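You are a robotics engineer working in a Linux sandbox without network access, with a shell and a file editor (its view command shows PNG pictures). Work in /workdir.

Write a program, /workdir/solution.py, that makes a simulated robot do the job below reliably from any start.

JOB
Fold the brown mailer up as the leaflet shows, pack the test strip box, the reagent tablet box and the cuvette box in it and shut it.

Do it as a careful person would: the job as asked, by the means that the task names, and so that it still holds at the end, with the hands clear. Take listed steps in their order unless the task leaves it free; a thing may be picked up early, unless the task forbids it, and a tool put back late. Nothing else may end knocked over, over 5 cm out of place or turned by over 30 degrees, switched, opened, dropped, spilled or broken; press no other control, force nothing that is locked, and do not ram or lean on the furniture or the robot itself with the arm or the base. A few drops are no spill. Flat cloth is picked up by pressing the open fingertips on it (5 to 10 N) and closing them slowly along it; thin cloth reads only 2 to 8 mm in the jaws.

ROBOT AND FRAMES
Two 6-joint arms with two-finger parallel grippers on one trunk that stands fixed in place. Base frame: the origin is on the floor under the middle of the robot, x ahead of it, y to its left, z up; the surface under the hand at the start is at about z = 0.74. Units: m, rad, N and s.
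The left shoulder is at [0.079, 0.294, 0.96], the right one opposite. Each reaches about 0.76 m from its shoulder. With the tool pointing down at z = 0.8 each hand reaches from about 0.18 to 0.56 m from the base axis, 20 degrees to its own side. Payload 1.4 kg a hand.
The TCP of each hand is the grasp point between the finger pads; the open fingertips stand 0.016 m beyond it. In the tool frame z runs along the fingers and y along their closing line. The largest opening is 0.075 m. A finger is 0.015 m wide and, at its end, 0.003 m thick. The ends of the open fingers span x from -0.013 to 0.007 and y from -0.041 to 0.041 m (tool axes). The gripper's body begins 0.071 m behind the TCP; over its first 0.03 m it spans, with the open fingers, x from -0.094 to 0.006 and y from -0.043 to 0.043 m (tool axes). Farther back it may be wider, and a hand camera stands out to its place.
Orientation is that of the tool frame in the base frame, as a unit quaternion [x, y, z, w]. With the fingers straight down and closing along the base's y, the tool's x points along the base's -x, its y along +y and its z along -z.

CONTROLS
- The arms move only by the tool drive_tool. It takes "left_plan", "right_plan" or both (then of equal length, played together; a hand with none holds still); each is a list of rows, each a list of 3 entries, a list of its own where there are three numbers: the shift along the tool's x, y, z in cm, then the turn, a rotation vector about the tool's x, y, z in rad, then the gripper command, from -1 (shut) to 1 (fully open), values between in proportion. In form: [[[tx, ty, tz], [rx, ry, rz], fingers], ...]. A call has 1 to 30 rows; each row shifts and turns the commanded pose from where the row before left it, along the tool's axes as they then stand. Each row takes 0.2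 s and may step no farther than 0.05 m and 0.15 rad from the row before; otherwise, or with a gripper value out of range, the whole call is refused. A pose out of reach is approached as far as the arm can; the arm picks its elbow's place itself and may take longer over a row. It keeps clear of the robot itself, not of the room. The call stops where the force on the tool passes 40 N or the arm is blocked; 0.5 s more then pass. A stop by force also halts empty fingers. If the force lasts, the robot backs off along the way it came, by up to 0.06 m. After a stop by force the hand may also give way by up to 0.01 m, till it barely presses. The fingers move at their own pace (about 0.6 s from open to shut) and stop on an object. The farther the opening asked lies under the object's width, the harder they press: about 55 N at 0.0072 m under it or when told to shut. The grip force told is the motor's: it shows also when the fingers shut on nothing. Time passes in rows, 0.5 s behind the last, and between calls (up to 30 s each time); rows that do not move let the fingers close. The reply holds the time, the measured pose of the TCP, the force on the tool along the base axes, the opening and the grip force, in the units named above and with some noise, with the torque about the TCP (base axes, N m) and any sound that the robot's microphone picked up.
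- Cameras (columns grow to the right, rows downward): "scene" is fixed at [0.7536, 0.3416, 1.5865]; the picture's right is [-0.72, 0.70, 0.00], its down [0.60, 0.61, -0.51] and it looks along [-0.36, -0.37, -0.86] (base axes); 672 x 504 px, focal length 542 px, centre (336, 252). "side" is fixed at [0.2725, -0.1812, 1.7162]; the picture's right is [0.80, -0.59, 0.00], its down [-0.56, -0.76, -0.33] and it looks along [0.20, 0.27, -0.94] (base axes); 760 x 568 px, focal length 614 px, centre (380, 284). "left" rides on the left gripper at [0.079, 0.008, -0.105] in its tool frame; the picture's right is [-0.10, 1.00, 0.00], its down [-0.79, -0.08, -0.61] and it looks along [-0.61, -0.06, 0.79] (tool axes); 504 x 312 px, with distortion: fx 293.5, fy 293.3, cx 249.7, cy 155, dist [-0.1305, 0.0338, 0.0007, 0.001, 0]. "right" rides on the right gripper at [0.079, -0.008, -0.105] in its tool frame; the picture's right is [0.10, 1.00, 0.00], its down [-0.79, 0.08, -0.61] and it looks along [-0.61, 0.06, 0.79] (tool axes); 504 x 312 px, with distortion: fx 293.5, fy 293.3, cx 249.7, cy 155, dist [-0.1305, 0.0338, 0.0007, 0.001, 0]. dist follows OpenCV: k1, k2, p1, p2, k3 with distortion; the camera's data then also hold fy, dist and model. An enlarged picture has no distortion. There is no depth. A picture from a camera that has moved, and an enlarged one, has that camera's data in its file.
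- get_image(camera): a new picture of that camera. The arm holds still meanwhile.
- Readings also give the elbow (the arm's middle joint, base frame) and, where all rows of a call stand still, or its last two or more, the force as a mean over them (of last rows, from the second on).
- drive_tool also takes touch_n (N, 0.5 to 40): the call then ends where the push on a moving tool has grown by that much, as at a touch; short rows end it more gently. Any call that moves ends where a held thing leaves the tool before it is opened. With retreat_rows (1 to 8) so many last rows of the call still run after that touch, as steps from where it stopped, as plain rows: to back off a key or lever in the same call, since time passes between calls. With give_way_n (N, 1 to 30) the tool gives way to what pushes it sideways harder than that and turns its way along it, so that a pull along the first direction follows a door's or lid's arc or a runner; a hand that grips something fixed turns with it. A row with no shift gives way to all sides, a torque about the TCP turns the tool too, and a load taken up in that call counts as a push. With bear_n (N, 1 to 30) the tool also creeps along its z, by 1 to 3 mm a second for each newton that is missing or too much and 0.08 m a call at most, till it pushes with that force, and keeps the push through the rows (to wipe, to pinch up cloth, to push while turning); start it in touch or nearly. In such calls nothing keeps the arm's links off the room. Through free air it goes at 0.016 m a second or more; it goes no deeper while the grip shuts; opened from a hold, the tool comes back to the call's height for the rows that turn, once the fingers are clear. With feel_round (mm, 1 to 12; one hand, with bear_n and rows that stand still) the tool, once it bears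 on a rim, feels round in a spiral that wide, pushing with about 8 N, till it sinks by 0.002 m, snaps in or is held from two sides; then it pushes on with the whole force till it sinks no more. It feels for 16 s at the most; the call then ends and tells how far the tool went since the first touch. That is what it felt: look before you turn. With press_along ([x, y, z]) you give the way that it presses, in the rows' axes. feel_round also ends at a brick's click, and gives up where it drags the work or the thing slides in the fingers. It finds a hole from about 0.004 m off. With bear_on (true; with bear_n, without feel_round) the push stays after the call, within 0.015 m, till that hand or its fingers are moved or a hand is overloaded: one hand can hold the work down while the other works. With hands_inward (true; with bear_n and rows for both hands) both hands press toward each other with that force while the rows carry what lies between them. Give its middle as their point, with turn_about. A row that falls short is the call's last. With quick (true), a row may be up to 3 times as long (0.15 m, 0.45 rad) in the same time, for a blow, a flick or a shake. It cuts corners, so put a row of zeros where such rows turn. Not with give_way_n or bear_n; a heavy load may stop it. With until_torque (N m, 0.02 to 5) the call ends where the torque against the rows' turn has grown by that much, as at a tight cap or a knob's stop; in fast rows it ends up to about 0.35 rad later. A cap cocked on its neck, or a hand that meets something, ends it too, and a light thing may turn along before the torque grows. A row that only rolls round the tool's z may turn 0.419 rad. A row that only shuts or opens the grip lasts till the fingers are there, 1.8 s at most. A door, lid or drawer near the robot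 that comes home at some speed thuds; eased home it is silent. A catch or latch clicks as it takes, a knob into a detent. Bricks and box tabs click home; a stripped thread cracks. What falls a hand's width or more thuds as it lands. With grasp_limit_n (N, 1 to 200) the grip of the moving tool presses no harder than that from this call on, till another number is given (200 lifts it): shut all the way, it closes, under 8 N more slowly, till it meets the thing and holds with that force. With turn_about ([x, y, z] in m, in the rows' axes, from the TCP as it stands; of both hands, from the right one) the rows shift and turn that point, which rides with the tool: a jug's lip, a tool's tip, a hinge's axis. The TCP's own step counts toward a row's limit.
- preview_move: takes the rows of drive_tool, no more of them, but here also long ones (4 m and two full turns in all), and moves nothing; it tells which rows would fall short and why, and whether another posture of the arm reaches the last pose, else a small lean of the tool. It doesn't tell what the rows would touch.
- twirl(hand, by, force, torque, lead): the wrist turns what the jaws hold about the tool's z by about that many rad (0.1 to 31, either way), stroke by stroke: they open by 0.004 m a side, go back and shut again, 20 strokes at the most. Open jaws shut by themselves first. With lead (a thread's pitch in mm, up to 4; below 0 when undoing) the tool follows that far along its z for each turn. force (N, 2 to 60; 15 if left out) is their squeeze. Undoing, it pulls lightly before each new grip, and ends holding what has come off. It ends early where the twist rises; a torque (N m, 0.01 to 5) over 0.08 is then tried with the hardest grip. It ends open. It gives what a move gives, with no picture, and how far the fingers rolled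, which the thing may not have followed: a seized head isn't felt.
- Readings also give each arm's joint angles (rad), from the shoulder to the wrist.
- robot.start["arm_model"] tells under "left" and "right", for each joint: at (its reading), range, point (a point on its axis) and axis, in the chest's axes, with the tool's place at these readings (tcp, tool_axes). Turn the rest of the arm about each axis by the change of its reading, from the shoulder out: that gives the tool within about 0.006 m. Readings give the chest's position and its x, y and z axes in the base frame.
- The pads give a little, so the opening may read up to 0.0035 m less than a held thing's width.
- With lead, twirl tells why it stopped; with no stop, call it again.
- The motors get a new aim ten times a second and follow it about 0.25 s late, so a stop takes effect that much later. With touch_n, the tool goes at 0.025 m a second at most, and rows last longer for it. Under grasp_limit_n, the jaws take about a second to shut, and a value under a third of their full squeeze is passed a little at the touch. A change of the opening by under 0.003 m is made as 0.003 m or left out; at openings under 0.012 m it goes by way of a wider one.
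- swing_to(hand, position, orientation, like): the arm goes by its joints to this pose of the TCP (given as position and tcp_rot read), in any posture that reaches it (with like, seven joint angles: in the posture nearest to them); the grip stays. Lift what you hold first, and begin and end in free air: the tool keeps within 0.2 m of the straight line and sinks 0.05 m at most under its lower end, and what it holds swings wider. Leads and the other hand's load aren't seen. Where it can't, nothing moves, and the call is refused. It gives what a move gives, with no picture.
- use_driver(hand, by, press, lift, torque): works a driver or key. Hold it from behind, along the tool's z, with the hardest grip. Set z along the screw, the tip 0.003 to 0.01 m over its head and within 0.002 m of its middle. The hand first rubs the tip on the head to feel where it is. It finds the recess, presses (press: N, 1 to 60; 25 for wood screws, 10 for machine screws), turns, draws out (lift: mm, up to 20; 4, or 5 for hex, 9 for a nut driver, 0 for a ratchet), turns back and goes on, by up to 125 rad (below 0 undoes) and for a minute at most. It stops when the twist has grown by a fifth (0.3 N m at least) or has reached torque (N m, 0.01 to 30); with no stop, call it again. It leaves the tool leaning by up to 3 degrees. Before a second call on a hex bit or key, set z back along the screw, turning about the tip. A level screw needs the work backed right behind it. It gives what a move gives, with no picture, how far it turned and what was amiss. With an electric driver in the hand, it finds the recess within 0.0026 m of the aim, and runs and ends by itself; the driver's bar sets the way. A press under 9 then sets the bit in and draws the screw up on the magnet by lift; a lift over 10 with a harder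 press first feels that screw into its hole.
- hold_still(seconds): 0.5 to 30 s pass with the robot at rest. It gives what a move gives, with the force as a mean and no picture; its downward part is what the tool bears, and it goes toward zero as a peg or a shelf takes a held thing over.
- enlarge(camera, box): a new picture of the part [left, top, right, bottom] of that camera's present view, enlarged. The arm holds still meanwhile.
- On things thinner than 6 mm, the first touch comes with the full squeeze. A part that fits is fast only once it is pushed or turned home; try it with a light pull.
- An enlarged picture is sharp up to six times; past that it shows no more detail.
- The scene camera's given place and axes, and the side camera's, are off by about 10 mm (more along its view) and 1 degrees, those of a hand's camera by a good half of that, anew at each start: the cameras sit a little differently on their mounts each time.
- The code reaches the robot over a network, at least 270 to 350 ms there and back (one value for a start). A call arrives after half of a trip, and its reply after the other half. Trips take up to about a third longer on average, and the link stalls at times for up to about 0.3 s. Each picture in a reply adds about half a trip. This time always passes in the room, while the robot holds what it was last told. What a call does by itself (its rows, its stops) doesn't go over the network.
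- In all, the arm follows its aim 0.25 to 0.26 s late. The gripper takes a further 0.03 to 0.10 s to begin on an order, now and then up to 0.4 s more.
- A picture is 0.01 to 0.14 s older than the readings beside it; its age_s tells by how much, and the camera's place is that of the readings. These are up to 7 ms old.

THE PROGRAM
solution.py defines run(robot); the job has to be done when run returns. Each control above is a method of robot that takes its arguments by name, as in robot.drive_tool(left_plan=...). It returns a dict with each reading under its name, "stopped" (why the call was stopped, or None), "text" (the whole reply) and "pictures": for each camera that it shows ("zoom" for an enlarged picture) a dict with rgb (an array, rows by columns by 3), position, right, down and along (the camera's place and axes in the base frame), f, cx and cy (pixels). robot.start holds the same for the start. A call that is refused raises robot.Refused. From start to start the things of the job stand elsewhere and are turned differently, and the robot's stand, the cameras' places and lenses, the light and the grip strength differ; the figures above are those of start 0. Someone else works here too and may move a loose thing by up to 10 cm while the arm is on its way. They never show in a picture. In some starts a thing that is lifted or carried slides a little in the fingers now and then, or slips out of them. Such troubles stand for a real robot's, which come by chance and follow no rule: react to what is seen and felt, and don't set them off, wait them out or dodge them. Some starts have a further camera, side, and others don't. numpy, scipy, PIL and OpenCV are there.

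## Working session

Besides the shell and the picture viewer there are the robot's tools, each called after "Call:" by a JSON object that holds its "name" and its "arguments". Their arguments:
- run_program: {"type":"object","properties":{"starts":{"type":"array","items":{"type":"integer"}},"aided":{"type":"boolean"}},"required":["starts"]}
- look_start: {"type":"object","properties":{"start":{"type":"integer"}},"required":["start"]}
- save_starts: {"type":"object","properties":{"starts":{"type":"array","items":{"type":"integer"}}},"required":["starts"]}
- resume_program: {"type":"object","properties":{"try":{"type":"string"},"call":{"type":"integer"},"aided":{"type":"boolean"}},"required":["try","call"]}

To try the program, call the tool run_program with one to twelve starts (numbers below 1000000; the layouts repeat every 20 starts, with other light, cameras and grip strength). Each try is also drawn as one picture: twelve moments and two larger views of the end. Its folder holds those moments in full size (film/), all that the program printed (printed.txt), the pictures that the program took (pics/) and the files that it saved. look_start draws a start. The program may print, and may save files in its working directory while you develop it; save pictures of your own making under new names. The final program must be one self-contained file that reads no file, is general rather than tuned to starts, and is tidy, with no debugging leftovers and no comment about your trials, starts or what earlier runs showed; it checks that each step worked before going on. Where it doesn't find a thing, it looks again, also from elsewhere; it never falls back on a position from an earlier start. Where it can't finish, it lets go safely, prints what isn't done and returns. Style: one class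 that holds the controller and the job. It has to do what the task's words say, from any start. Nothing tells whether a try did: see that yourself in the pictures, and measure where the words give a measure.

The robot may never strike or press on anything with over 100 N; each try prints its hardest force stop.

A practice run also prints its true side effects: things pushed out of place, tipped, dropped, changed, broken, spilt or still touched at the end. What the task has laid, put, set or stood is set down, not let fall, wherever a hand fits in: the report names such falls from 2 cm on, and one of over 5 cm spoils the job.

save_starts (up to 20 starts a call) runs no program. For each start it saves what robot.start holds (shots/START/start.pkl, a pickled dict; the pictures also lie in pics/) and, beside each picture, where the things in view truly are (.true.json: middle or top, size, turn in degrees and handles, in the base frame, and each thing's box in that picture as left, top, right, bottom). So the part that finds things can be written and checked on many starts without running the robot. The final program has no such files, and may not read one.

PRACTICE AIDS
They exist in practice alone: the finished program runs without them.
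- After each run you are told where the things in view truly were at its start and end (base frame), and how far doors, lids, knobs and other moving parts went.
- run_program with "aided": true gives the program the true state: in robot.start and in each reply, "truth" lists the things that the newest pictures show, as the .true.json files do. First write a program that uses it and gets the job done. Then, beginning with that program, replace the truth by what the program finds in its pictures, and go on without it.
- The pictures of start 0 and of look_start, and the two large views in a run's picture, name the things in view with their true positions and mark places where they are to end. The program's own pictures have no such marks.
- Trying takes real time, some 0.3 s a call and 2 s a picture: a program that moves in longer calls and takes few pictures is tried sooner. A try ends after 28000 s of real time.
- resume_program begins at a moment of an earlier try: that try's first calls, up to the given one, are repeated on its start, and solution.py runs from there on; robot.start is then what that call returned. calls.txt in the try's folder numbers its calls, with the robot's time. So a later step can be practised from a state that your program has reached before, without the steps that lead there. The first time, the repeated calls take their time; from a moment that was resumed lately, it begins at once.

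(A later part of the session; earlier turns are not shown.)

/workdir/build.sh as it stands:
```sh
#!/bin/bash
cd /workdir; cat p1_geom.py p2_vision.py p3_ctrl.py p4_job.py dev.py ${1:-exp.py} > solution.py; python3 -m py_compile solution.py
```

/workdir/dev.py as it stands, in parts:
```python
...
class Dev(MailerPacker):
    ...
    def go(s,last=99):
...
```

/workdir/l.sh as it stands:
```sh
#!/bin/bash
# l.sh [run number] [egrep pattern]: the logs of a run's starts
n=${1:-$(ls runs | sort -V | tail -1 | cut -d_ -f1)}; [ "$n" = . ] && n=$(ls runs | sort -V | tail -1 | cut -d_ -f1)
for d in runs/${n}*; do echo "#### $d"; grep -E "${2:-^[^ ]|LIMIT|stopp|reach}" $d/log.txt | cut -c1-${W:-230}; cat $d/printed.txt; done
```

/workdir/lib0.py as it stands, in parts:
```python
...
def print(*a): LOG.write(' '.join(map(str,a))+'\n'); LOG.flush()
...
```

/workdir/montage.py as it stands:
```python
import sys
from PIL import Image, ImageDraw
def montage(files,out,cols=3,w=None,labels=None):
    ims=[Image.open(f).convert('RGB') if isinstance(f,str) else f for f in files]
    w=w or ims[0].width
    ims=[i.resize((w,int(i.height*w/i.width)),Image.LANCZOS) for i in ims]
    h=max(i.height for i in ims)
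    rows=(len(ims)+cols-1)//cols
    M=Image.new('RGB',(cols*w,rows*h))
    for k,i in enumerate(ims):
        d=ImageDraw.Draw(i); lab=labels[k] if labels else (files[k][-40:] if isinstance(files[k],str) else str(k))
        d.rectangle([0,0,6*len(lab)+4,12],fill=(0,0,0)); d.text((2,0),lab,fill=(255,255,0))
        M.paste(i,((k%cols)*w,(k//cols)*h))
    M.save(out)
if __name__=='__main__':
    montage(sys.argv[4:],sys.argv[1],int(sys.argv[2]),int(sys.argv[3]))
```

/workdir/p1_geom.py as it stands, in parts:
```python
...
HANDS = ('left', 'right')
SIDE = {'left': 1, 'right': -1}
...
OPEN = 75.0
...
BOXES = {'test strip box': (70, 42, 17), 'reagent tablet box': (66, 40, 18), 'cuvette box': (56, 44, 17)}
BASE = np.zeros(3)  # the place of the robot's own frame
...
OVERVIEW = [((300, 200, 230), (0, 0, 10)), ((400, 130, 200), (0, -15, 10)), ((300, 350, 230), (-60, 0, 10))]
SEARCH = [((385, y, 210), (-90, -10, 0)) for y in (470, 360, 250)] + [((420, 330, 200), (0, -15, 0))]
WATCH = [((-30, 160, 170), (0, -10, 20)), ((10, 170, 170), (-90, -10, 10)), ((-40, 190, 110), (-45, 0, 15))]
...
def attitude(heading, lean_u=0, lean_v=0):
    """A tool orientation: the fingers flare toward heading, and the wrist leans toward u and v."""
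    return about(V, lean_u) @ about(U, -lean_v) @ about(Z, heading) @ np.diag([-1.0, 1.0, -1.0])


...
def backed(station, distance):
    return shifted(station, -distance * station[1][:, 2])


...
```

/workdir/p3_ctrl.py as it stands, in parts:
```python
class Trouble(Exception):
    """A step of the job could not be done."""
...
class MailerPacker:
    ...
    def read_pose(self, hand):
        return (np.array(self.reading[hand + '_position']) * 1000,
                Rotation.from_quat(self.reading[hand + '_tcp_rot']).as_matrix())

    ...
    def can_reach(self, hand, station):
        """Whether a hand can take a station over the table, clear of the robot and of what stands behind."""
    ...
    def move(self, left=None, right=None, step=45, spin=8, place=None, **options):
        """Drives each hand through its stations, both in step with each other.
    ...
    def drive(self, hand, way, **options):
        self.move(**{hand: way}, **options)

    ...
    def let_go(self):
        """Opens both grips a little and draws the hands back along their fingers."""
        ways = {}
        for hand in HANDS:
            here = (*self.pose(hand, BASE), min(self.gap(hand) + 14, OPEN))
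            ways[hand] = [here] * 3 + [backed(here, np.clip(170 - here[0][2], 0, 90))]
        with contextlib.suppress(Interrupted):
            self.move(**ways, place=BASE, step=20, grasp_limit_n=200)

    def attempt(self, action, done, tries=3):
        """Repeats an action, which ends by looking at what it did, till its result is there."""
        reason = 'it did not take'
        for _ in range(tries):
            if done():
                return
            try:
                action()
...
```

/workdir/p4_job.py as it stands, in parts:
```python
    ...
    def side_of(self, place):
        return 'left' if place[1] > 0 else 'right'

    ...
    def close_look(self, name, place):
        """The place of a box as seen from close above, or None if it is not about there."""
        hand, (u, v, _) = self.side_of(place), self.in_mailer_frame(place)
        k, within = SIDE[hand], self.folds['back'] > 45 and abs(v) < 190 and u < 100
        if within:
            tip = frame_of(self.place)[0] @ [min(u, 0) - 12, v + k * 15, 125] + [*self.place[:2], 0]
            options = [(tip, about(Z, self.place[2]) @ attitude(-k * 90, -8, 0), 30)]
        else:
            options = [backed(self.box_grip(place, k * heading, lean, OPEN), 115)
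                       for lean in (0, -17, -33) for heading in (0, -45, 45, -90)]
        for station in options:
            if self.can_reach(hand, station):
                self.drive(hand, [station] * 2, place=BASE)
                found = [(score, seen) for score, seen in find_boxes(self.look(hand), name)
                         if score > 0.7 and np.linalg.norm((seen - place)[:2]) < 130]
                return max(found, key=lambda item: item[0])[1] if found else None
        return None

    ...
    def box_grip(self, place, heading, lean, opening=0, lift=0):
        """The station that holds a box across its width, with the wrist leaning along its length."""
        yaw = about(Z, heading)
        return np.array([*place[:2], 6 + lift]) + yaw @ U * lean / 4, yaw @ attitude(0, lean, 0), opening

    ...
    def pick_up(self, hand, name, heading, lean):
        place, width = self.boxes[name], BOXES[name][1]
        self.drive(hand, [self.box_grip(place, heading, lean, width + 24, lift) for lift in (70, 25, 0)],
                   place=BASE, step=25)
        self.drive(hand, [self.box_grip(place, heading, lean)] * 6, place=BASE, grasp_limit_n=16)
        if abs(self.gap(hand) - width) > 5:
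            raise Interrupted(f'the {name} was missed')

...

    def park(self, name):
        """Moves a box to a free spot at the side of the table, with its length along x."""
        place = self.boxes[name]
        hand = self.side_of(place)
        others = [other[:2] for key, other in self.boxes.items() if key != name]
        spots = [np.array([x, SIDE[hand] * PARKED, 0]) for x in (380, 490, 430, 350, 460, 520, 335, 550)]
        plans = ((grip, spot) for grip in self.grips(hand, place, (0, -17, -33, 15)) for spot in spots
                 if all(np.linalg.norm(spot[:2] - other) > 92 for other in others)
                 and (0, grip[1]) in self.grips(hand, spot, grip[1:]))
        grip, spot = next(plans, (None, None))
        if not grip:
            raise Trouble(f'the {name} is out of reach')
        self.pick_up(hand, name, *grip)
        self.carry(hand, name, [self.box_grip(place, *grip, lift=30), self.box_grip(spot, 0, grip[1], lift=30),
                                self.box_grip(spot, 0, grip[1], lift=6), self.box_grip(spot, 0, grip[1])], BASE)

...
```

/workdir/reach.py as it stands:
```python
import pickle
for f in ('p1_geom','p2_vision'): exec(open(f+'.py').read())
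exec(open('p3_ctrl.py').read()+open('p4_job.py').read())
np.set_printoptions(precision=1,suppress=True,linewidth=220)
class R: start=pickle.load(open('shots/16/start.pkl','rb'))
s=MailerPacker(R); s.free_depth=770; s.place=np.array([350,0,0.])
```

Call:
{"name": "look_start", "arguments": {"start": 19}}

```text
time: 0.0
left_position: [0.2947, 0.1566, 1.0255]
left_tcp_rot: [0.001, 1.0, -0.002, -0.001]
left_wrist_force: [-1.0, -0.1, 0.2]
left_wrist_torque: [-0.02, 0.03, 0.01]
left_finger_gap: 0.0749
left_grasp_force: 0.0
left_joint angles: [0.473, 0.171, 0.0, 1.459, 1.511, 1.567, 0.471]
left_elbow: [0.1179, 0.27, 1.2201]
right_position: [0.2586, -0.0883, 0.9951]
right_tcp_rot: [-0.001, 1.0, 0.002, 0.0]
right_wrist_force: [-0.6, -0.1, 0.9]
right_wrist_torque: [-0.01, 0.01, 0.01]
right_finger_gap: 0.0749
right_grasp_force: 0.0
right_joint angles: [0.716, 0.188, 0.0, 1.559, 1.391, 1.567, 0.716]
right_elbow: [0.112, -0.254, 1.219]
chest position: [0.0001, -0.0, 0.9599]
chest axes: [[1.0, 0.0004, 0.0], [-0.0004, 1.0, 0.0], [0.0, 0.0, 1.0]]
pictures: runs/060_start19/pics/000_scene.png, runs/060_start19/pics/000_right.png, runs/060_start19/pics/000_left.png, runs/060_start19/pics/000_side.png
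```

```bash
cd /workdir; python3 montage.py v/s.png 2 640 shots/19/pics/*scene.png shots/19/pics/*side.png shots/8/pics/*scene.png shots/2/pics/*scene.png 2>&1 || ls shots/19 shots/19/*
```

```text
(no output)
```

View /workdir/v/s.png

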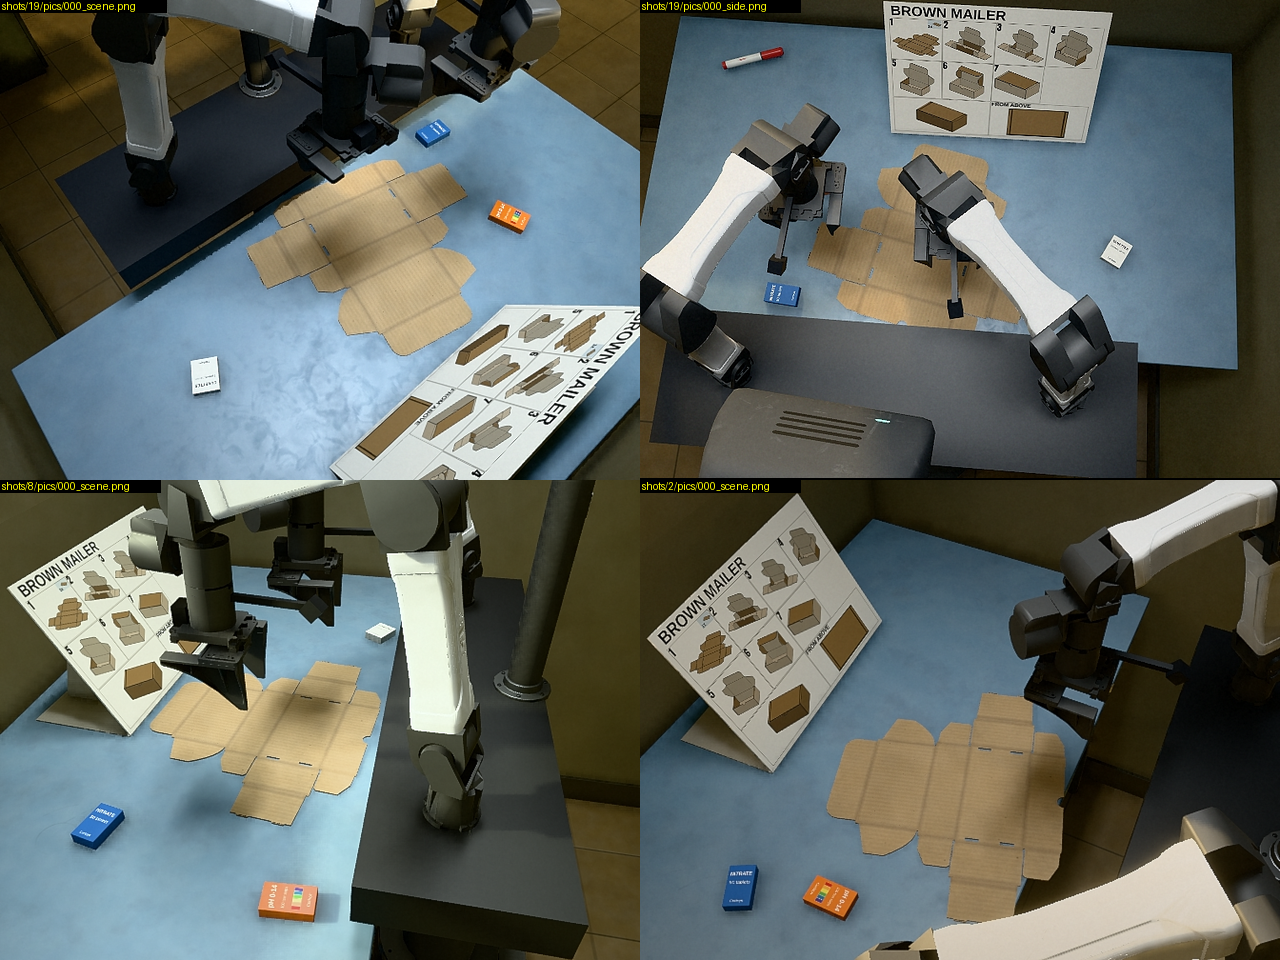

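```bash
cd /workdir; python3 - <<'EOF'
s=open('p4_job.py').read()
s=s.replace('''        if not grip:
            raise Trouble(f'the {name} is out of reach')
        self.pick_up(hand, name, *grip)
''','''        if not grip:
            return self.slide_nearer(name)
        self.pick_up(hand, name, *grip)
''')
s=s.replace('''    def park(self, name):''','''    def slide_nearer(self, name):
        """Slides a box that cannot be gripped where it lies toward the middle of the hand's reach."""
        place = self.boxes[name]
        hand, top = self.side_of(place), np.r_[place[:2], BOXES[name][2] - 1]
        way = np.r_[430 - place[0], SIDE[hand] * 330 - place[1], 0]
        way *= min(1, 100 / np.linalg.norm(way))
        for lean in (0, -20, 15, -35, 28, -50):
            tool = attitude(-SIDE[hand] * 90, lean, 0)
            if all(self.can_reach(hand, (tip, tool)) for tip in (top, top + 45 * Z, top + way)):
                self.drive(hand, [(top + z * Z, tool, 0) for z in (45, 6, 1)], place=BASE, step=25)
                self.drive(hand, [(tip, tool, 0, -6 * Z) for tip in (top, top + way, top + way)]
                           + [(top + way + z * Z, tool, 0) for z in (3, 45)], place=BASE, step=12)
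                self.boxes[name] = place + way
                return
        raise Trouble(f'the {name} is out of reach')

    def park(self, name):''')
s=s.replace("for lean in (0, -17, -33) for heading in (0, -45, 45, -90)]","for lean in (0, -17, 15, -33, -45) for heading in (0, -45, 45, -90)]")
open('p4_job.py','w').write(s)
s=open('p1_geom.py').read()
s=s.replace("SEARCH = [((385, y, 210), (-90, -10, 0)) for y in (470, 360, 250)] + [((420, 330, 200), (0, -15, 0))]",
"SEARCH = [((385, 470, 210), (-80, -10, 0)), ((385, 360, 210), (-90, -10, 0)), ((385, 250, 210), (-90, -10, 0)),\n          ((420, 330, 200), (0, -15, 0))]")
open('p1_geom.py','w').write(s)
s=open('p3_ctrl.py').read()
s=s.replace('''            self.move(**ways, place=BASE, step=20, grasp_limit_n=200)
''','''            self.move(**ways, place=BASE, step=20, grasp_limit_n=200)
        for hand in HANDS:  # a stop leaves the commanded pose uncertain; this sets it anew
            tcp, tool = self.read_pose(hand)
            with contextlib.suppress(self.robot.Refused):
                self.reading = self.robot.swing_to(hand=hand, position=(tcp / 1000).tolist(),
                                                   orientation=Rotation.from_matrix(tool).as_quat().tolist(),
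                                                   like=self.reading[hand + '_joint angles'])
                self.aim[hand] = tcp, tool
''')
open('p3_ctrl.py','w').write(s)
EOF
cat > t.py <<'EOF'
exec(open('reach.py').read())
print('    y=',*[f'{y:7d}' for y in range(10,600,80)])
for x in (175,200,225,260,560,620,680,740,780):
    row=[]
    for y in range(10,600,80):
        p=np.array([x,y,0.])
        look=next(((l,h) for l in (0,-17,15,-33,-45) for h in (0,-45,45,-90) if s.can_reach('left',backed(s.box_grip(p,h,l,OPEN),115))),None)
        pull=next((l for l in (0,-20,15,-35,28,-50) if all(s.can_reach('left',(np.array([x,y,z]),attitude(-90,l,0))) for z in (16,61))),'--')
        row.append(f'{"L" if look else "-"} {pull:<5}')
    print(f'x={x:4d}',*row)
EOF
python3 t.py
cat > exp.py <<'EOF'
def run(robot):
    Dev.TRUTH=True
    Dev(robot).go()
EOF
./build.sh
```

```text
    y=      10      90     170     250     330     410     490     570
x= 175 L --    L --    L --    L --    L --    L --    L --    L --   
x= 200 L 28    L 28    L 28    L 28    L 28    L 28    L --    L --   
x= 225 L 15    L 15    L 15    L 15    L 15    L 15    L --    L --   
x= 260 L 0     L 0     L 0     L 0     L 0     L 0     L 28    L --   
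x= 560 L -35   L -20   L -20   L 0     L 0     L 0     L 0     L -50  
x= 620 L -35   L -35   L -20   L -20   L -20   L -20   L -20   L -20  
x= 680 L --    L -50   L -35   L -35   L -35   L -35   L -35   L -35  
x= 740 L --    L --    L -50   L -50   L -50   L -50   L -50   L -50  
x= 780 - --    L --    L --    L -50   L -50   L -50   L --    - --   
```

Call:
{"name": "run_program", "arguments": {"starts": [16,15,2,19], "aided": true}}

```text
start 16: the program ran to its end; ended at 708 s after 381 calls; force stops 1, the hardest at 45 N; side effects: none; picture: runs/061_start16/film.png
truly, at the start (base frame, m): brown mailer middle [0.356, 0.009, 0.741], turned -85.0 degrees; test strip box middle [0.516, 0.378, 0.748], turned 173.0 degrees; brown mailer inside top [0.36, 0.01, 0.743], turned -85.0 degrees; reagent tablet box middle [0.301, 0.296, 0.749], turned -110.0 degrees; cuvette box middle [0.278, -0.244, 0.748], turned -64.0 degrees; brown mailer right outer wall middle [0.367, -0.119, 0.741], turned to -0.0 degrees (shut 90.0, open 0.0); brown mailer right front ear middle [0.284, -0.117, 0.741], turned to -0.0 degrees (shut 90.0, open 0.0); brown mailer right wall top middle [0.371, -0.153, 0.741], turned to 0.0 degrees (shut 90.0, open 0.0); brown mailer left inner wall middle [0.338, 0.204, 0.741], turned to 0.0 degrees (shut 90.0, open 0.0); brown mailer right inner wall middle [0.374, -0.186, 0.741], turned to 0.0 degrees (shut 90.0, open 0.0); brown mailer front wall middle [0.272, 0.002, 0.741], turned to 0.0 degrees (shut 90.0, open 0.0); brown mailer right back ear middle [0.449, -0.102, 0.741], turned to 0.0 degrees (shut 90.0, open 0.0); brown mailer left wall top middle [0.341, 0.171, 0.741], turned to 0.0 degrees (shut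 90.0, open 0.0); brown mailer back wall middle [0.44, 0.017, 0.741], turned to -0.0 degrees (shut 90.0, open 0.0); brown mailer left outer wall middle [0.344, 0.138, 0.741], turned to -0.0 degrees (shut 90.0, open 0.0); brown mailer left back ear middle [0.428, 0.135, 0.741], turned to 0.0 degrees (shut 90.0, open 0.0)
truly, at the end (base frame, m): brown mailer middle [0.394, -0.018, 0.795], turned -81.0 degrees; test strip box middle [0.389, 0.427, 0.748], turned 90.0 degrees; brown mailer inside top [0.396, -0.018, 0.791], turned -81.0 degrees; reagent tablet box middle [0.496, 0.428, 0.749], turned -90.0 degrees; cuvette box middle [0.383, -0.429, 0.748], turned -89.0 degrees; brown mailer right wall top middle [0.42, -0.179, 0.795], turned to 1.2 degrees (shut 90.0, open 0.0); brown mailer right inner wall middle [0.427, -0.211, 0.795], turned to 1.2 degrees (shut 90.0, open 0.0); brown mailer right outer wall middle [0.414, -0.146, 0.795], turned to 0.8 degrees (shut 90.0, open 0.0); brown mailer right front ear middle [0.433, -0.116, 0.833], turned to 70.6 degrees (shut 90.0, open 0.0); brown mailer left wall top middle [0.423, 0.124, 0.804], turned to 32.6 degrees (shut 90.0, open 0.0); brown mailer left outer wall middle [0.399, 0.101, 0.799], turned to 52.0 degrees (shut 90.0, open 0.0); brown mailer left front ear middle [0.402, 0.082, 0.831], turned to 84.4 degrees (shut 90.0, open 0.0); brown mailer left inner wall middle [0.442, 0.1, 0.808], turned to 70.8 degrees (shut 90.0, open 0.0); brown mailer right back ear middle [0.448, -0.109, 0.765], turned to 81.3 degrees (shut 90.0, open 0.0); brown mailer left back ear middle [0.417, 0.086, 0.765], turned to 78.4 degrees (shut 90.0, open 0.0); brown mailer front wall middle [0.413, -0.015, 0.855], turned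 to 87.2 degrees (shut 90.0, open 0.0)
truly, parts that move: brown mailer right outer wall turns from 90 (shut) to 0 (open) degrees: -0 at the start, -0.1 to 3.5 on the way, 0.8 at the end; brown mailer right front ear turns from 90 (shut) to 0 (open) degrees: -0 at the start, -28.3 to 149.8 on the way, 70.6 at the end; brown mailer right wall top turns from 90 (shut) to 0 (open) degrees: 0 at the start, 0 to 1.4 on the way, 1.2 at the end; brown mailer left inner wall turns from 90 (shut) to 0 (open) degrees: 0 at the start, 0 to 122.8 on the way, 70.8 at the end; brown mailer right inner wall turns from 90 (shut) to 0 (open) degrees: 0 at the start, 0 to 1.2 on the way, 1.2 at the end; brown mailer front wall turns from 90 (shut) to 0 (open) degrees: 0 at the start, 0 to 147.2 on the way, 87.2 at the end; brown mailer right back ear turns from 90 (shut) to 0 (open) degrees: 0 at the start, -26.7 to 140 on the way, 81.3 at the end; brown mailer left wall top turns from 90 (shut) to 0 (open) degrees: 0 at the start, 0 to 64.3 on the way, 32.6 at the end

start 15: the program ran to its end; ended at 805 s after 444 calls; force stops 1, the hardest at 46 N; side effects: none; picture: runs/061_start15/film.png
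truly, at the start (base frame, m): brown mailer middle [0.272, 0.086, 0.741], turned -124.0 degrees; test strip box middle [0.288, 0.38, 0.748], turned -94.0 degrees; brown mailer inside top [0.275, 0.084, 0.743], turned -124.0 degrees; reagent tablet box middle [0.487, 0.203, 0.749], turned -46.0 degrees; cuvette box middle [0.376, -0.17, 0.748], turned 18.0 degrees; brown mailer right back ear middle [0.275, -0.059, 0.741], turned to 0.0 degrees (shut 90.0, open 0.0); brown mailer back wall middle [0.342, 0.039, 0.741], turned to -0.0 degrees (shut 90.0, open 0.0); brown mailer right outer wall middle [0.2, -0.021, 0.741], turned to -0.0 degrees (shut 90.0, open 0.0); brown mailer right wall top middle [0.182, -0.05, 0.741], turned to 0.0 degrees (shut 90.0, open 0.0); brown mailer right lid wing middle [0.351, -0.098, 0.741], turned to 0.0 degrees (shut 90.0, open 0.0); brown mailer right inner wall middle [0.163, -0.077, 0.741], turned to 0.0 degrees (shut 90.0, open 0.0); brown mailer lid middle [0.411, -0.006, 0.741], turned to -0.0 degrees (shut 90.0, open 0.0); brown mailer front wall middle [0.202, 0.133, 0.741], turned to 0.0 degrees (shut 90.0, open 0.0); brown mailer left back ear middle [0.407, 0.139, 0.741], turned to 0.0 degrees (shut 90.0, open 0.0); brown mailer left outer wall middle [0.343, 0.194, 0.741], turned to -0.0 degrees (shut 90.0, open 0.0); brown mailer left inner wall middle [0.38, 0.25, 0.741], turned to 0.0 degrees (shut 90.0, open 0.0)
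truly, at the end (base frame, m): brown mailer middle [0.35, -0.009, 0.741], turned -78.0 degrees; test strip box middle [0.373, 0.427, 0.748], turned -91.0 degrees; reagent tablet box middle [0.486, 0.429, 0.749], turned -90.0 degrees; cuvette box middle [0.381, -0.432, 0.748], turned 89.0 degrees; brown mailer right lid wing middle [0.439, -0.101, 0.854], turned to 0.1 degrees (shut 90.0, open 0.0); brown mailer left wall top middle [0.321, 0.124, 0.793], turned to 40.9 degrees (shut 90.0, open 0.0); brown mailer left lid wing middle [0.392, 0.112, 0.855], turned to 2.7 degrees (shut 90.0, open 0.0); brown mailer right front ear middle [0.339, -0.116, 0.772], turned to 72.1 degrees (shut 90.0, open 0.0); brown mailer left inner wall middle [0.327, 0.096, 0.806], turned to 68.8 degrees (shut 90.0, open 0.0); brown mailer right inner wall middle [0.391, -0.201, 0.743], turned to 1.0 degrees (shut 90.0, open 0.0); brown mailer right wall top middle [0.384, -0.168, 0.742], turned to 1.0 degrees (shut 90.0, open 0.0); brown mailer right back ear middle [0.404, -0.099, 0.773], turned to 79.7 degrees (shut 90.0, open 0.0); brown mailer right outer wall middle [0.377, -0.135, 0.742], turned to 0.1 degrees (shut 90.0, open 0.0); brown mailer left outer wall middle [0.325, 0.106, 0.766], turned to 51.5 degrees (shut 90.0, open 0.0); brown mailer left back ear middle [0.362, 0.095, 0.773], turned to 81.0 degrees (shut 90.0, open 0.0); brown mailer left front ear middle [0.298, 0.079, 0.772], turned to 83.9 degrees (shut 90.0, open 0.0)
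truly, parts that move: brown mailer right back ear turns from 90 (shut) to 0 (open) degrees: 0 at the start, -26.8 to 137.3 on the way, 79.7 at the end; brown mailer back wall turns from 90 (shut) to 0 (open) degrees: -0 at the start, -0 to 147.5 on the way, 88.2 at the end; brown mailer right outer wall turns from 90 (shut) to 0 (open) degrees: -0 at the start, -0.1 to 3.7 on the way, 0.1 at the end; brown mailer right wall top turns from 90 (shut) to 0 (open) degrees: 0 at the start, 0 to 1.5 on the way, 1 at the end; brown mailer right lid wing turns from 90 (shut) to 0 (open) degrees: 0 at the start, 0 to 0.1 on the way, 0.1 at the end; brown mailer right inner wall turns from 90 (shut) to 0 (open) degrees: 0 at the start, 0 to 1 on the way, 1 at the end; brown mailer lid turns from 90 (shut) to 0 (open) degrees: -0 at the start, -0.2 to 14.1 on the way, 0.3 at the end; brown mailer front wall turns from 90 (shut) to 0 (open) degrees: 0 at the start, 0 to 146.9 on the way, 88.2 at the end

start 2: the program ran to its end; ended at 698 s after 362 calls; force stops 1, the hardest at 42 N; side effects: none; picture: runs/061_start2/film.png
truly, at the start (base frame, m): brown mailer middle [0.39, 0.005, 0.741], turned -73.0 degrees; test strip box middle [0.538, 0.283, 0.748], turned 91.0 degrees; brown mailer inside top [0.394, 0.006, 0.743], turned -73.0 degrees; reagent tablet box middle [0.669, 0.327, 0.749], turned -153.0 degrees; cuvette box middle [0.362, -0.331, 0.748], turned -63.0 degrees; brown mailer front wall middle [0.31, -0.02, 0.741], turned to -0.0 degrees (shut 90.0, open 0.0); brown mailer right front ear middle [0.346, -0.133, 0.741], turned to -0.0 degrees (shut 90.0, open 0.0); brown mailer left front ear middle [0.276, 0.094, 0.741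], turned to -0.0 degrees (shut 90.0, open 0.0); brown mailer right outer wall middle [0.429, -0.118, 0.741], turned to -0.0 degrees (shut 90.0, open 0.0); brown mailer right wall top middle [0.439, -0.151, 0.741], turned to 0.0 degrees (shut 90.0, open 0.0); brown mailer left outer wall middle [0.352, 0.128, 0.741], turned to -0.0 degrees (shut 90.0, open 0.0); brown mailer right inner wall middle [0.448, -0.183, 0.741], turned to 0.0 degrees (shut 90.0, open 0.0); brown mailer back wall middle [0.471, 0.03, 0.741], turned to -0.0 degrees (shut 90.0, open 0.0); brown mailer left wall top middle [0.342, 0.16, 0.741], turned to 0.0 degrees (shut 90.0, open 0.0); brown mailer right back ear middle [0.505, -0.084, 0.741], turned to 0.0 degrees (shut 90.0, open 0.0); brown mailer left inner wall middle [0.332, 0.192, 0.741], turned to 0.0 degrees (shut 90.0, open 0.0)
truly, at the end (base frame, m): brown mailer middle [0.327, 0.004, 0.794], turned -64.0 degrees; test strip box middle [0.372, 0.436, 0.748], turned 91.0 degrees; brown mailer inside top [0.329, 0.005, 0.79], turned -64.0 degrees; reagent tablet box middle [0.486, 0.433, 0.749], turned 91.0 degrees; cuvette box middle [0.381, -0.426, 0.748], turned -89.0 degrees; brown mailer right inner wall middle [0.415, -0.171, 0.795], turned to 1.0 degrees (shut 90.0, open 0.0); brown mailer right wall top middle [0.399, -0.142, 0.794], turned to 1.2 degrees (shut 90.0, open 0.0); brown mailer right outer wall middle [0.384, -0.112, 0.794], turned to 0.9 degrees (shut 90.0, open 0.0); brown mailer right front ear middle [0.392, -0.082, 0.839], turned to 61.0 degrees (shut 90.0, open 0.0); brown mailer left front ear middle [0.304, 0.101, 0.837], turned to 85.4 degrees (shut 90.0, open 0.0); brown mailer left outer wall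 middle [0.296, 0.12, 0.8], turned to 51.3 degrees (shut 90.0, open 0.0); brown mailer left wall top middle [0.311, 0.148, 0.807], turned to 36.2 degrees (shut 90.0, open 0.0); brown mailer left inner wall middle [0.337, 0.131, 0.812], turned to 66.9 degrees (shut 90.0, open 0.0); brown mailer left back ear middle [0.322, 0.113, 0.765], turned to 76.8 degrees (shut 90.0, open 0.0); brown mailer right back ear middle [0.409, -0.066, 0.765], turned to 79.9 degrees (shut 90.0, open 0.0); brown mailer front wall middle [0.339, 0.01, 0.859], turned to 80.5 degrees (shut 90.0, open 0.0)
truly, parts that move: brown mailer front wall turns from 90 (shut) to 0 (open) degrees: -0 at the start, -0.1 to 148.2 on the way, 80.5 at the end; brown mailer right front ear turns from 90 (shut) to 0 (open) degrees: -0 at the start, -32.9 to 150.2 on the way, 61 at the end; brown mailer left front ear turns from 90 (shut) to 0 (open) degrees: -0 at the start, -32.9 to 146.1 on the way, 85.4 at the end; brown mailer right outer wall turns from 90 (shut) to 0 (open) degrees: -0 at the start, -0.1 to 2.8 on the way, 0.9 at the end; brown mailer right wall top turns from 90 (shut) to 0 (open) degrees: 0 at the start, 0 to 1.2 on the way, 1.2 at the end; brown mailer left outer wall turns from 90 (shut) to 0 (open) degrees: -0 at the start, -1.1 to 90.4 on the way, 51.3 at the end; brown mailer right inner wall turns from 90 (shut) to 0 (open) degrees: 0 at the start, 0 to 1 on the way, 1 at the end; brown mailer back wall turns from 90 (shut) to 0 (open) degrees: -0 at the start, -0 to 148.5 on the way, 74.5 at the end

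start 19: the program ran to its end; ended at 380 s after 214 calls; force stops 0; side effects: none; picture: runs/061_start19/film.png
truly, at the start (base frame, m): brown mailer middle [0.284, -0.007, 0.741], turned -101.0 degrees; test strip box middle [0.465, 0.225, 0.748], turned 109.0 degrees; brown mailer inside top [0.288, -0.008, 0.743], turned -101.0 degrees; reagent tablet box middle [0.216, 0.263, 0.749], turned -5.0 degrees; cuvette box middle [0.356, -0.413, 0.748], turned -119.0 degrees; brown mailer right outer wall middle [0.259, -0.134, 0.741], turned to -0.0 degrees (shut 90.0, open 0.0); brown mailer right wall top middle [0.252, -0.167, 0.741], turned to 0.0 degrees (shut 90.0, open 0.0); brown mailer right front ear middle [0.18, -0.108, 0.741], turned to -0.0 degrees (shut 90.0, open 0.0); brown mailer right back ear middle [0.343, -0.14, 0.741], turned to 0.0 degrees (shut 90.0, open 0.0); brown mailer front wall middle [0.202, 0.009, 0.741], turned to 0.0 degrees (shut 90.0, open 0.0); brown mailer right inner wall middle [0.246, -0.2, 0.741], turned to 0.0 degrees (shut 90.0, open 0.0); brown mailer back wall middle [0.367, -0.024, 0.741], turned to -0.0 degrees (shut 90.0, open 0.0); brown mailer left wall top middle [0.316, 0.152, 0.741], turned to 0.0 degrees (shut 90.0, open 0.0); brown mailer left inner wall middle [0.323, 0.185, 0.741], turned to 0.0 degrees (shut 90.0, open 0.0); brown mailer left outer wall middle [0.31, 0.119, 0.741], turned to -0.0 degrees (shut 90.0, open 0.0); brown mailer left front ear middle [0.226, 0.125, 0.741], turned to -0.0 degrees (shut 90.0, open 0.0)
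truly, at the end (base frame, m): brown mailer middle [0.391, 0.001, 0.741], turned -89.0 degrees; test strip box middle [0.379, 0.433, 0.748], turned 91.0 degrees; brown mailer inside top [0.395, 0.001, 0.743], turned -89.0 degrees; reagent tablet box middle [0.488, 0.433, 0.749], turned -90.0 degrees; cuvette box middle [0.356, -0.413, 0.748], turned -119.0 degrees; brown mailer right inner wall middle [0.393, -0.195, 0.742], turned to -0.0 degrees (shut 90.0, open 0.0); brown mailer left inner wall middle [0.389, 0.197, 0.742], turned to -0.0 degrees (shut 90.0, open 0.0); brown mailer right front ear middle [0.321, -0.118, 0.765], turned to 0.1 degrees (shut 90.0, open 0.0); brown mailer left front ear middle [0.318, 0.119, 0.765], turned to 1.0 degrees (shut 90.0, open 0.0); brown mailer right wall top middle [0.393, -0.161, 0.742], turned to 0.6 degrees (shut 90.0, open 0.0); brown mailer left wall top middle [0.389, 0.164, 0.742], turned to 0.7 degrees (shut 90.0, open 0.0); brown mailer right outer wall middle [0.393, -0.128, 0.742], turned to 0.1 degrees (shut 90.0, open 0.0); brown mailer left outer wall middle [0.389, 0.13, 0.742], turned to 0.1 degrees (shut 90.0, open 0.0); brown mailer right back ear middle [0.467, -0.116, 0.763], turned to 0.0 degrees (shut 90.0, open 0.0); brown mailer left back ear middle [0.463, 0.121, 0.763], turned to 1.1 degrees (shut 90.0, open 0.0); brown mailer right lid wing middle [0.525, -0.106, 0.824], turned to 0.0 degrees (shut 90.0, open 0.0)
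truly, parts that move: brown mailer right outer wall turns from 90 (shut) to 0 (open) degrees: -0 at the start, -0.1 to 0.1 on the way, 0.1 at the end; brown mailer right wall top turns from 90 (shut) to 0 (open) degrees: 0 at the start, 0 to 0.8 on the way, 0.6 at the end; brown mailer right front ear turns from 90 (shut) to 0 (open) degrees: -0 at the start, -0 to 0.2 on the way, 0.1 at the end; brown mailer right back ear turns from 90 (shut) to 0 (open) degrees: 0 at the start, -0.1 to 0 on the way, 0 at the end; brown mailer front wall turns from 90 (shut) to 0 (open) degrees: 0 at the start, 0 to 62.6 on the way, 53.3 at the end; brown mailer right inner wall turns from 90 (shut) to 0 (open) degrees: 0 at the start, 0 to 0 on the way, -0 at the end; brown mailer back wall turns from 90 (shut) to 0 (open) degrees: -0 at the start, -0 to 99 on the way, 46.3 at the end; brown mailer left wall top turns from 90 (shut) to 0 (open) degrees: 0 at the start, 0 to 0.7 on the way, 0.7 at the end
```

```bash
cd /workdir; W=200 ./l.sh . '^(==|X|S|E)|LIMIT'
```

```text
#### runs/061_start15
== 0 find the mailer: call 0 t 0 real 0
== 1 make room for folding610.5357989040208: call 28 t 34 real 50
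== 2 prise the back wall up: call 67 t 107 real 146
S #78 [306.4  13.1  -7.1] err [-0.1 -0.9 -0.4] 
S #89 [310.3   6.7  -4.4] err [-0.2 -1.3 -0.7] 
S #115 [309.    6.8  -3.7] err [-2.6 -1.2 -0. ] back=14 floor=14
== 3 lift the back wall: call 115 t 184 real 259
S #131 [310.3   8.3  -3.9] err [-0.2 -0.7 -0.2] back=50 lw=10
== 4 prise the front wall up: call 131 t 219 real 315
S #142 [345.3  -0.3  -0.7] err [-0.3 -1.3  0. ] back=50(46) lw=10
X let_go Interrupted('stopped in row 1 (left hand): the held thing left the tool; the commanded pose is now the measured one')
S #164 [342.9   0.4   0.5] err [ 0.4 -0.6 -0.8] back=46 front=6 lw=10
X let_go Interrupted('stopped in row 1 (left hand): the held thing left the tool; the commanded pose is now the measured one')
S #185 [340.8   1.2   1.4] err [ 0.2 -0.8 -0.9] back=46 front=6 lw=10
S #211 [339.5   1.7   2. ] err [-0.  -1.3 -0.3] back=46 front=20 lw=10
== 5 fold the front wall: call 211 t 343 real 478
S #222 [387.7   0.4  -0.8] err [ 0.1 -1.6 -0.1] back=46 front=20 lw=10
S #238 [387.8   0.8  -0.8] err [ 0.3 -1.2 -0.1] back=45 front=86 lfe=-13 lw=10 rfe=-13
== 6 fold the back wall: call 238 t 399 real 558
S #256 [386.3   1.   -0.5] err [-0.2 -1.  -0.8] rbe=-11 back=87 lid=4 front=75 lbe=-11 lfe=-13 lw=7(10) rfe=-13
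== 7 fold the left ears in: call 256 t 441 real 617
S #265 [388.3   2.6   0.4] err [ 0.7 -0.4  0.1] rbe=-11 back=85 lid=3 front=87 lbe=-11 lfe=-13 lw=7 rfe=-13
S #283 [386.   -1.7  -0.1] err [ 0.4 -1.6 -0.4] rbe=-11 back=86 lid=3(-0) front=87 lfe=83 lw=9 rfe=-13
S #292 [384.3  -0.2   0.8] err [ 0.7 -1.2 -0.5] rbe=-11 back=85 front=87 lfe=83 lw=9 rfe=-13
S #306 [383.8  -1.    0.8] err [ 0.2 -1.  -0.5] rbe=-11 back=72 front=87 lbe=76(79) lfe=83 lw=9 rfe=-13
== 8 fold the right ears in: call 306 t 551 real 836
S #315 [385.   -1.2   0.4] err [ 1.5 -2.2 -0.9] rbe=-11 back=72 front=87 lbe=76 lfe=83 lw=9 rfe=-13
S #333 [385.8   0.6   1.6] err [ 0.3 -0.4 -0.7] rbe=80(83) back=69 front=87 lbe=76 lfe=83 lw=9 rfe=90(84)
== 9 roll the left wall: call 333 t 613 real 962
S #342 [387.1   1.9   2.9] err [ 0.5 -1.1 -0.4] rbe=80 back=69 front=87 lbe=76 lfe=83 lw=9 rfe=90
S #373 [387.6   4.9   3.3] err [ 1.1 -1.1 -1. ] rbe=80 back=80 front=87 lbe=79(90) lo=51 li=69(32) lfe=84(90) lt=36(82) lw=3(9) rfe=90
S #382 [388.9   6.8   4.3] err [-0.7 -0.1 -1. ] rbe=80 back=80 front=87 lbe=79 lo=50 li=69 lfe=84 lt=36 lw=3 rfe=90
S #413 [387.7  12.1   6.7] err [ 1.1 -1.9 -0.6] rbe=80 back=83 front=87 lbe=80(90) lo=51 li=69(55) lfe=84(90) lt=43(82) lw=3 rfe=90
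S #422 [388.9  15.    7.4] err [-0.6  1.  -0.8] rbe=80 back=82 front=87 lbe=80 lo=50 li=69 lfe=84 lt=43 lw=3 rfe=90
X let_go Interrupted('stopped in row 4 (left hand): the force on the tool passed its limit at 46 N (the readings are from after the stop); the commanded pose is now the measured one')
S #444 [352.8  -8.8  12. ] err [ 0.3 -0.8 -0.3] rbe=80 back=88(83) front=88 lbe=81 lo=52 li=69 lfe=84 lt=41 lw=3 rfe=72(90)
X FAILED roll the left wall Trouble('stopped in row 4 (left hand): the force on the tool passed its limit at 46 N (the readings are from after the stop); the commanded pose is now the measured one')
#### runs/061_start16
== 0 find the mailer: call 0 t 0 real 0
== 1 make room for folding652.6890420030716: call 28 t 33 real 48
== 2 prise the back wall up: call 67 t 106 real 145
S #78 [352.    1.    1.4] err [ 0.3 -0.8  0.3] 
S #104 [352.6   1.2   1. ] err [-2.1 -0.7 -0.1] back=14 floor=14
== 3 lift the back wall: call 104 t 164 real 231
S #120 [354.2   2.8   0.8] err [ 0.5 -0.1 -0.3] back=49 lw=13
== 4 prise the front wall up: call 120 t 199 real 281
S #146 [353.2   3.4   1.4] err [ 0.5 -0.4 -0.7] front=15 back=48 lw=13 lid=1
== 5 fold the front wall: call 146 t 239 real 348
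S #157 [389.6  -1.1   0.1] err [1. 0. 0.] front=15 back=48(45) lw=13
S #173 [389.7  -1.1   0.1] err [-0.  0. -0.] rfe=-13 front=87 back=46 lfe=-13 lw=13
== 6 fold the back wall: call 173 t 296 real 419
S #191 [388.5  -0.8   0.3] err [ 0.8 -0.6  0.2] rfe=-13 front=76 rbe=-11 back=86 lbe=-11 lfe=-13 lw=9(13) lid=3
== 7 fold the left ears in: call 191 t 338 real 475
S #200 [389.8  -2.7   0.6] err [ 0.2 -1.5  0.5] rfe=-13 front=87 rbe=-11 back=85 lbe=-11 lfe=-13 lw=9 lid=3
S #218 [388.6  -6.3  -0.1] err [ 0.9 -1.1 -0.2] rfe=-13 front=87 rbe=-11 back=86 lfe=84 lw=12 lid=3(0)
S #227 [390.8  -6.6   0.7] err [ 0.1 -1.5 -0.4] rfe=-13 front=87 rbe=-11 back=84 lfe=84 lw=12
S #241 [390.   -5.9   0.8] err [ 0.4 -0.7 -0.3] rfe=-13 front=87 rbe=-11 back=72 lbe=78(81) lfe=84 lw=12
== 8 fold the right ears in: call 241 t 449 real 696
S #250 [388.6  -5.4   0.8] err [ 1.  -0.2 -0.3] rfe=-13 front=88 rbe=-11 back=72 lbe=78 lfe=83 lw=11
S #268 [389.4  -4.4   2.1] err [ 0.8 -0.2 -0. ] rfe=88(84) front=87 rbe=82(85) back=68 lbe=78 lfe=83 lw=11
== 9 roll the left wall: call 268 t 511 real 825
S #277 [391.   -4.6   2.5] err [ 0.3 -0.4  0.4] rfe=88 front=87 rbe=82 back=68 lbe=78 lfe=83 lw=11
S #309 [393.6  -6.1   2.3] err [ 1.9 -1.  -0.8] rfe=88 li=71(56) front=87 rbe=82 lt=33(82) back=80 lo=51 lbe=79(90) lfe=84(90) lw=12 lid=-13(-0)
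S #318 [393.1  -3.9   2.7] err [-0.6  0.2 -0.4] rfe=88 li=71 front=87 rbe=82 lt=33 back=80 lo=51 lbe=79 lfe=84 lw=12 lid=-13(-8)
S #349 [396.2  -3.3   3.5] err [ 1.5 -0.1 -0.6] rfe=88 li=72(43) front=87 rbe=82 lt=33(82) back=85 lo=51 lbe=82(90) lfe=84(90) lw=9(12) lid=-1(-6)
S #358 [396.6  -2.5   4.1] err [-0.1  0.7 -1. ] rfe=88 li=72 front=87 rbe=81 lt=33 back=83 lo=50 lbe=82 lfe=84 lw=9
X let_go Interrupted('stopped in row 1 (left hand): the force on the tool passed its limit at 45 N (the readings are from after the stop); the commanded pose is now the measured one')
S #381 [448.8  -8.1   8.9] err [62.1  9.  -0.2] rfe=71(88) li=71 front=87(83) rbe=81 lt=33 back=86 lo=52 lbe=78(82) lfe=84 lw=9 floor=79(0)
X FAILED roll the left wall Trouble('stopped in row 1 (left hand): the force on the tool passed its limit at 45 N (the readings are from after the stop); the commanded pose is now the measured one')
#### runs/061_start19
== 0 find the mailer: call 0 t 0 real 0
== 1 make room for folding590.0664582053399: call 28 t 32 real 50
== 2 prise the back wall up: call 65 t 101 real 143
S #76 [288.7   2.8  -3.5] err [-1.4  1.2  0.1] 
S #102 [289.7   2.7  -3.8] err [-2.4  1.1  0.7] back=15 floor=14
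== 3 lift the back wall: call 102 t 156 real 228
S #118 [291.4   4.4  -4.3] err [-0.7  0.8  0.3] back=51 lw=7
== 4 prise the front wall up: call 118 t 191 real 277
S #129 [351.4   2.6  -0.9] err [0.3 1.  0.7] back=51(46) lw=7
S #155 [350.7   3.   -0.5] err [-0.3  0.4  0. ] front=14 back=47 lw=7
== 5 fold the front wall: call 155 t 251 real 369
S #166 [388.9   0.    0.4] err [-0.2  0.4  0. ] front=14 back=47 lw=7
S #182 [388.9   0.1   0.5] err [-0.2  0.5  0.1] front=53 back=46 lw=7
S #198 [388.9  -0.3   0.5] err [-0.2  1.   0.1] front=53 back=46 lw=7
S #214 [388.8  -0.3   0.5] err [-0.2  1.1  0. ] front=53 back=46 lw=7
X FAILED fold the front wall Trouble('it did not take')
#### runs/061_start2
== 0 find the mailer: call 0 t 0 real 0
== 1 make room for folding766.9648075789719: call 28 t 36 real 51
X let_go Interrupted('the cuvette box was missed')
  LIMIT left [490.4 427.5 170. ] [-15.  66.  15. 101.  92. -16.]
== 2 prise the back wall up: call 94 t 166 real 206
S #105 [359.  -2.   3.] err [-1.   0.3 -0.7] 
S #131 [359.7  -1.7   2.8] err [-3.3  0.6  0.2] back=15 floor=14
== 3 lift the back wall: call 131 t 224 real 302
S #147 [361.5   0.4   2.4] err [-0.5  0.6 -0.3] back=49 lw=11 lid=1
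== 4 prise the front wall up: call 147 t 261 real 355
S #173 [361.5   1.    2.3] err [-0.4  0.2 -0.3] front=14 back=49 lw=11 lid=1
== 5 fold the front wall: call 173 t 301 real 413
S #184 [389.2  -0.8   0.1] err [-0.8  0.4 -0.5] front=14 back=49(45) lw=11
S #200 [389.2  -1.2   0.2] err [-0.7  1.  -0.5] front=87 rfe=-16 lfe=-16 back=46 lw=11
== 6 fold the back wall: call 200 t 360 real 486
S #218 [388.5  -1.    0.2] err [-1.4  0.2 -0.4] front=70 rfe=-15 lfe=-15 back=88 rbe=-12 lbe=-12 lw=7(11) lid=5
== 7 fold the left ears in: call 218 t 404 real 556
S #227 [390.9  -0.5   1.3] err [-0.1  0.7 -0.4] front=87 rfe=-15 lfe=-15 back=86 rbe=-12 lbe=-12 lw=7 lid=4
S #245 [388.7  -4.9   0.9] err [-0.3  0.3  0.3] front=87 rfe=-15 lfe=85 back=87 rbe=-12 lw=10(7) lid=4(1)
S #254 [388.5  -4.8   1.2] err [-0.4 -0.5 -0.4] front=87 rfe=-15 lfe=85 back=86 rbe=-12 lw=10
S #268 [390.3  -2.2   2. ] err [-0.7  0.  -0.7] front=87 rfe=-15 lfe=85 back=73 rbe=-12 lbe=77 lw=10 lid=2
== 8 fold the right ears in: call 268 t 518 real 787
S #277 [390.7  -1.5   2.3] err [ 0.8  0.7 -0.3] front=87 rfe=-15 lfe=85 back=73 rbe=-12 lbe=77 lw=10
S #295 [391.   -0.2   3.6] err [-1.   0.1 -0. ] front=87 rfe=88(83) lfe=85 back=70 rbe=80(85) lbe=77 lw=10 lid=2
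== 9 roll the left wall: call 295 t 582 real 920
S #304 [391.2  -0.2   4.4] err [-0.7  0.1 -0.2] front=87 rfe=88 lfe=85 back=70 rbe=80 lbe=77 lw=10 lid=2
X let_go Interrupted('stopped in row 2 (left hand): the force on the tool passed its limit at 42 N (the readings are from after the stop); the commanded pose is now the measured one')
S #334 [391.7  31.1  10.5] err [ 63.7  31.3 -15.1] front=80(87) rfe=61(88) lfe=85 lo=51(1) back=81(71) lt=36(1) rbe=80 li=67(1) lbe=77 lw=11 floor=75(0)
X let_go Interrupted('the front wall was missed')
S #348 [304.5  60.9  48.3] err [-23.5  61.2  22.7] front=80 rfe=61 lfe=85 lo=51 back=74(81) lt=36 rbe=80 li=67 lbe=77 lw=11 floor=75(0)
X let_go Interrupted('the front wall was missed')
S #362 [303.6  60.5  48. ] err [-24.4  60.8  22.3] front=80 rfe=61 lfe=85 lo=51 back=74 lt=36 rbe=80 li=67 lbe=77 lw=11 lid=2 floor=75(0)
X FAILED roll the left wall Trouble('the front wall was missed')
```

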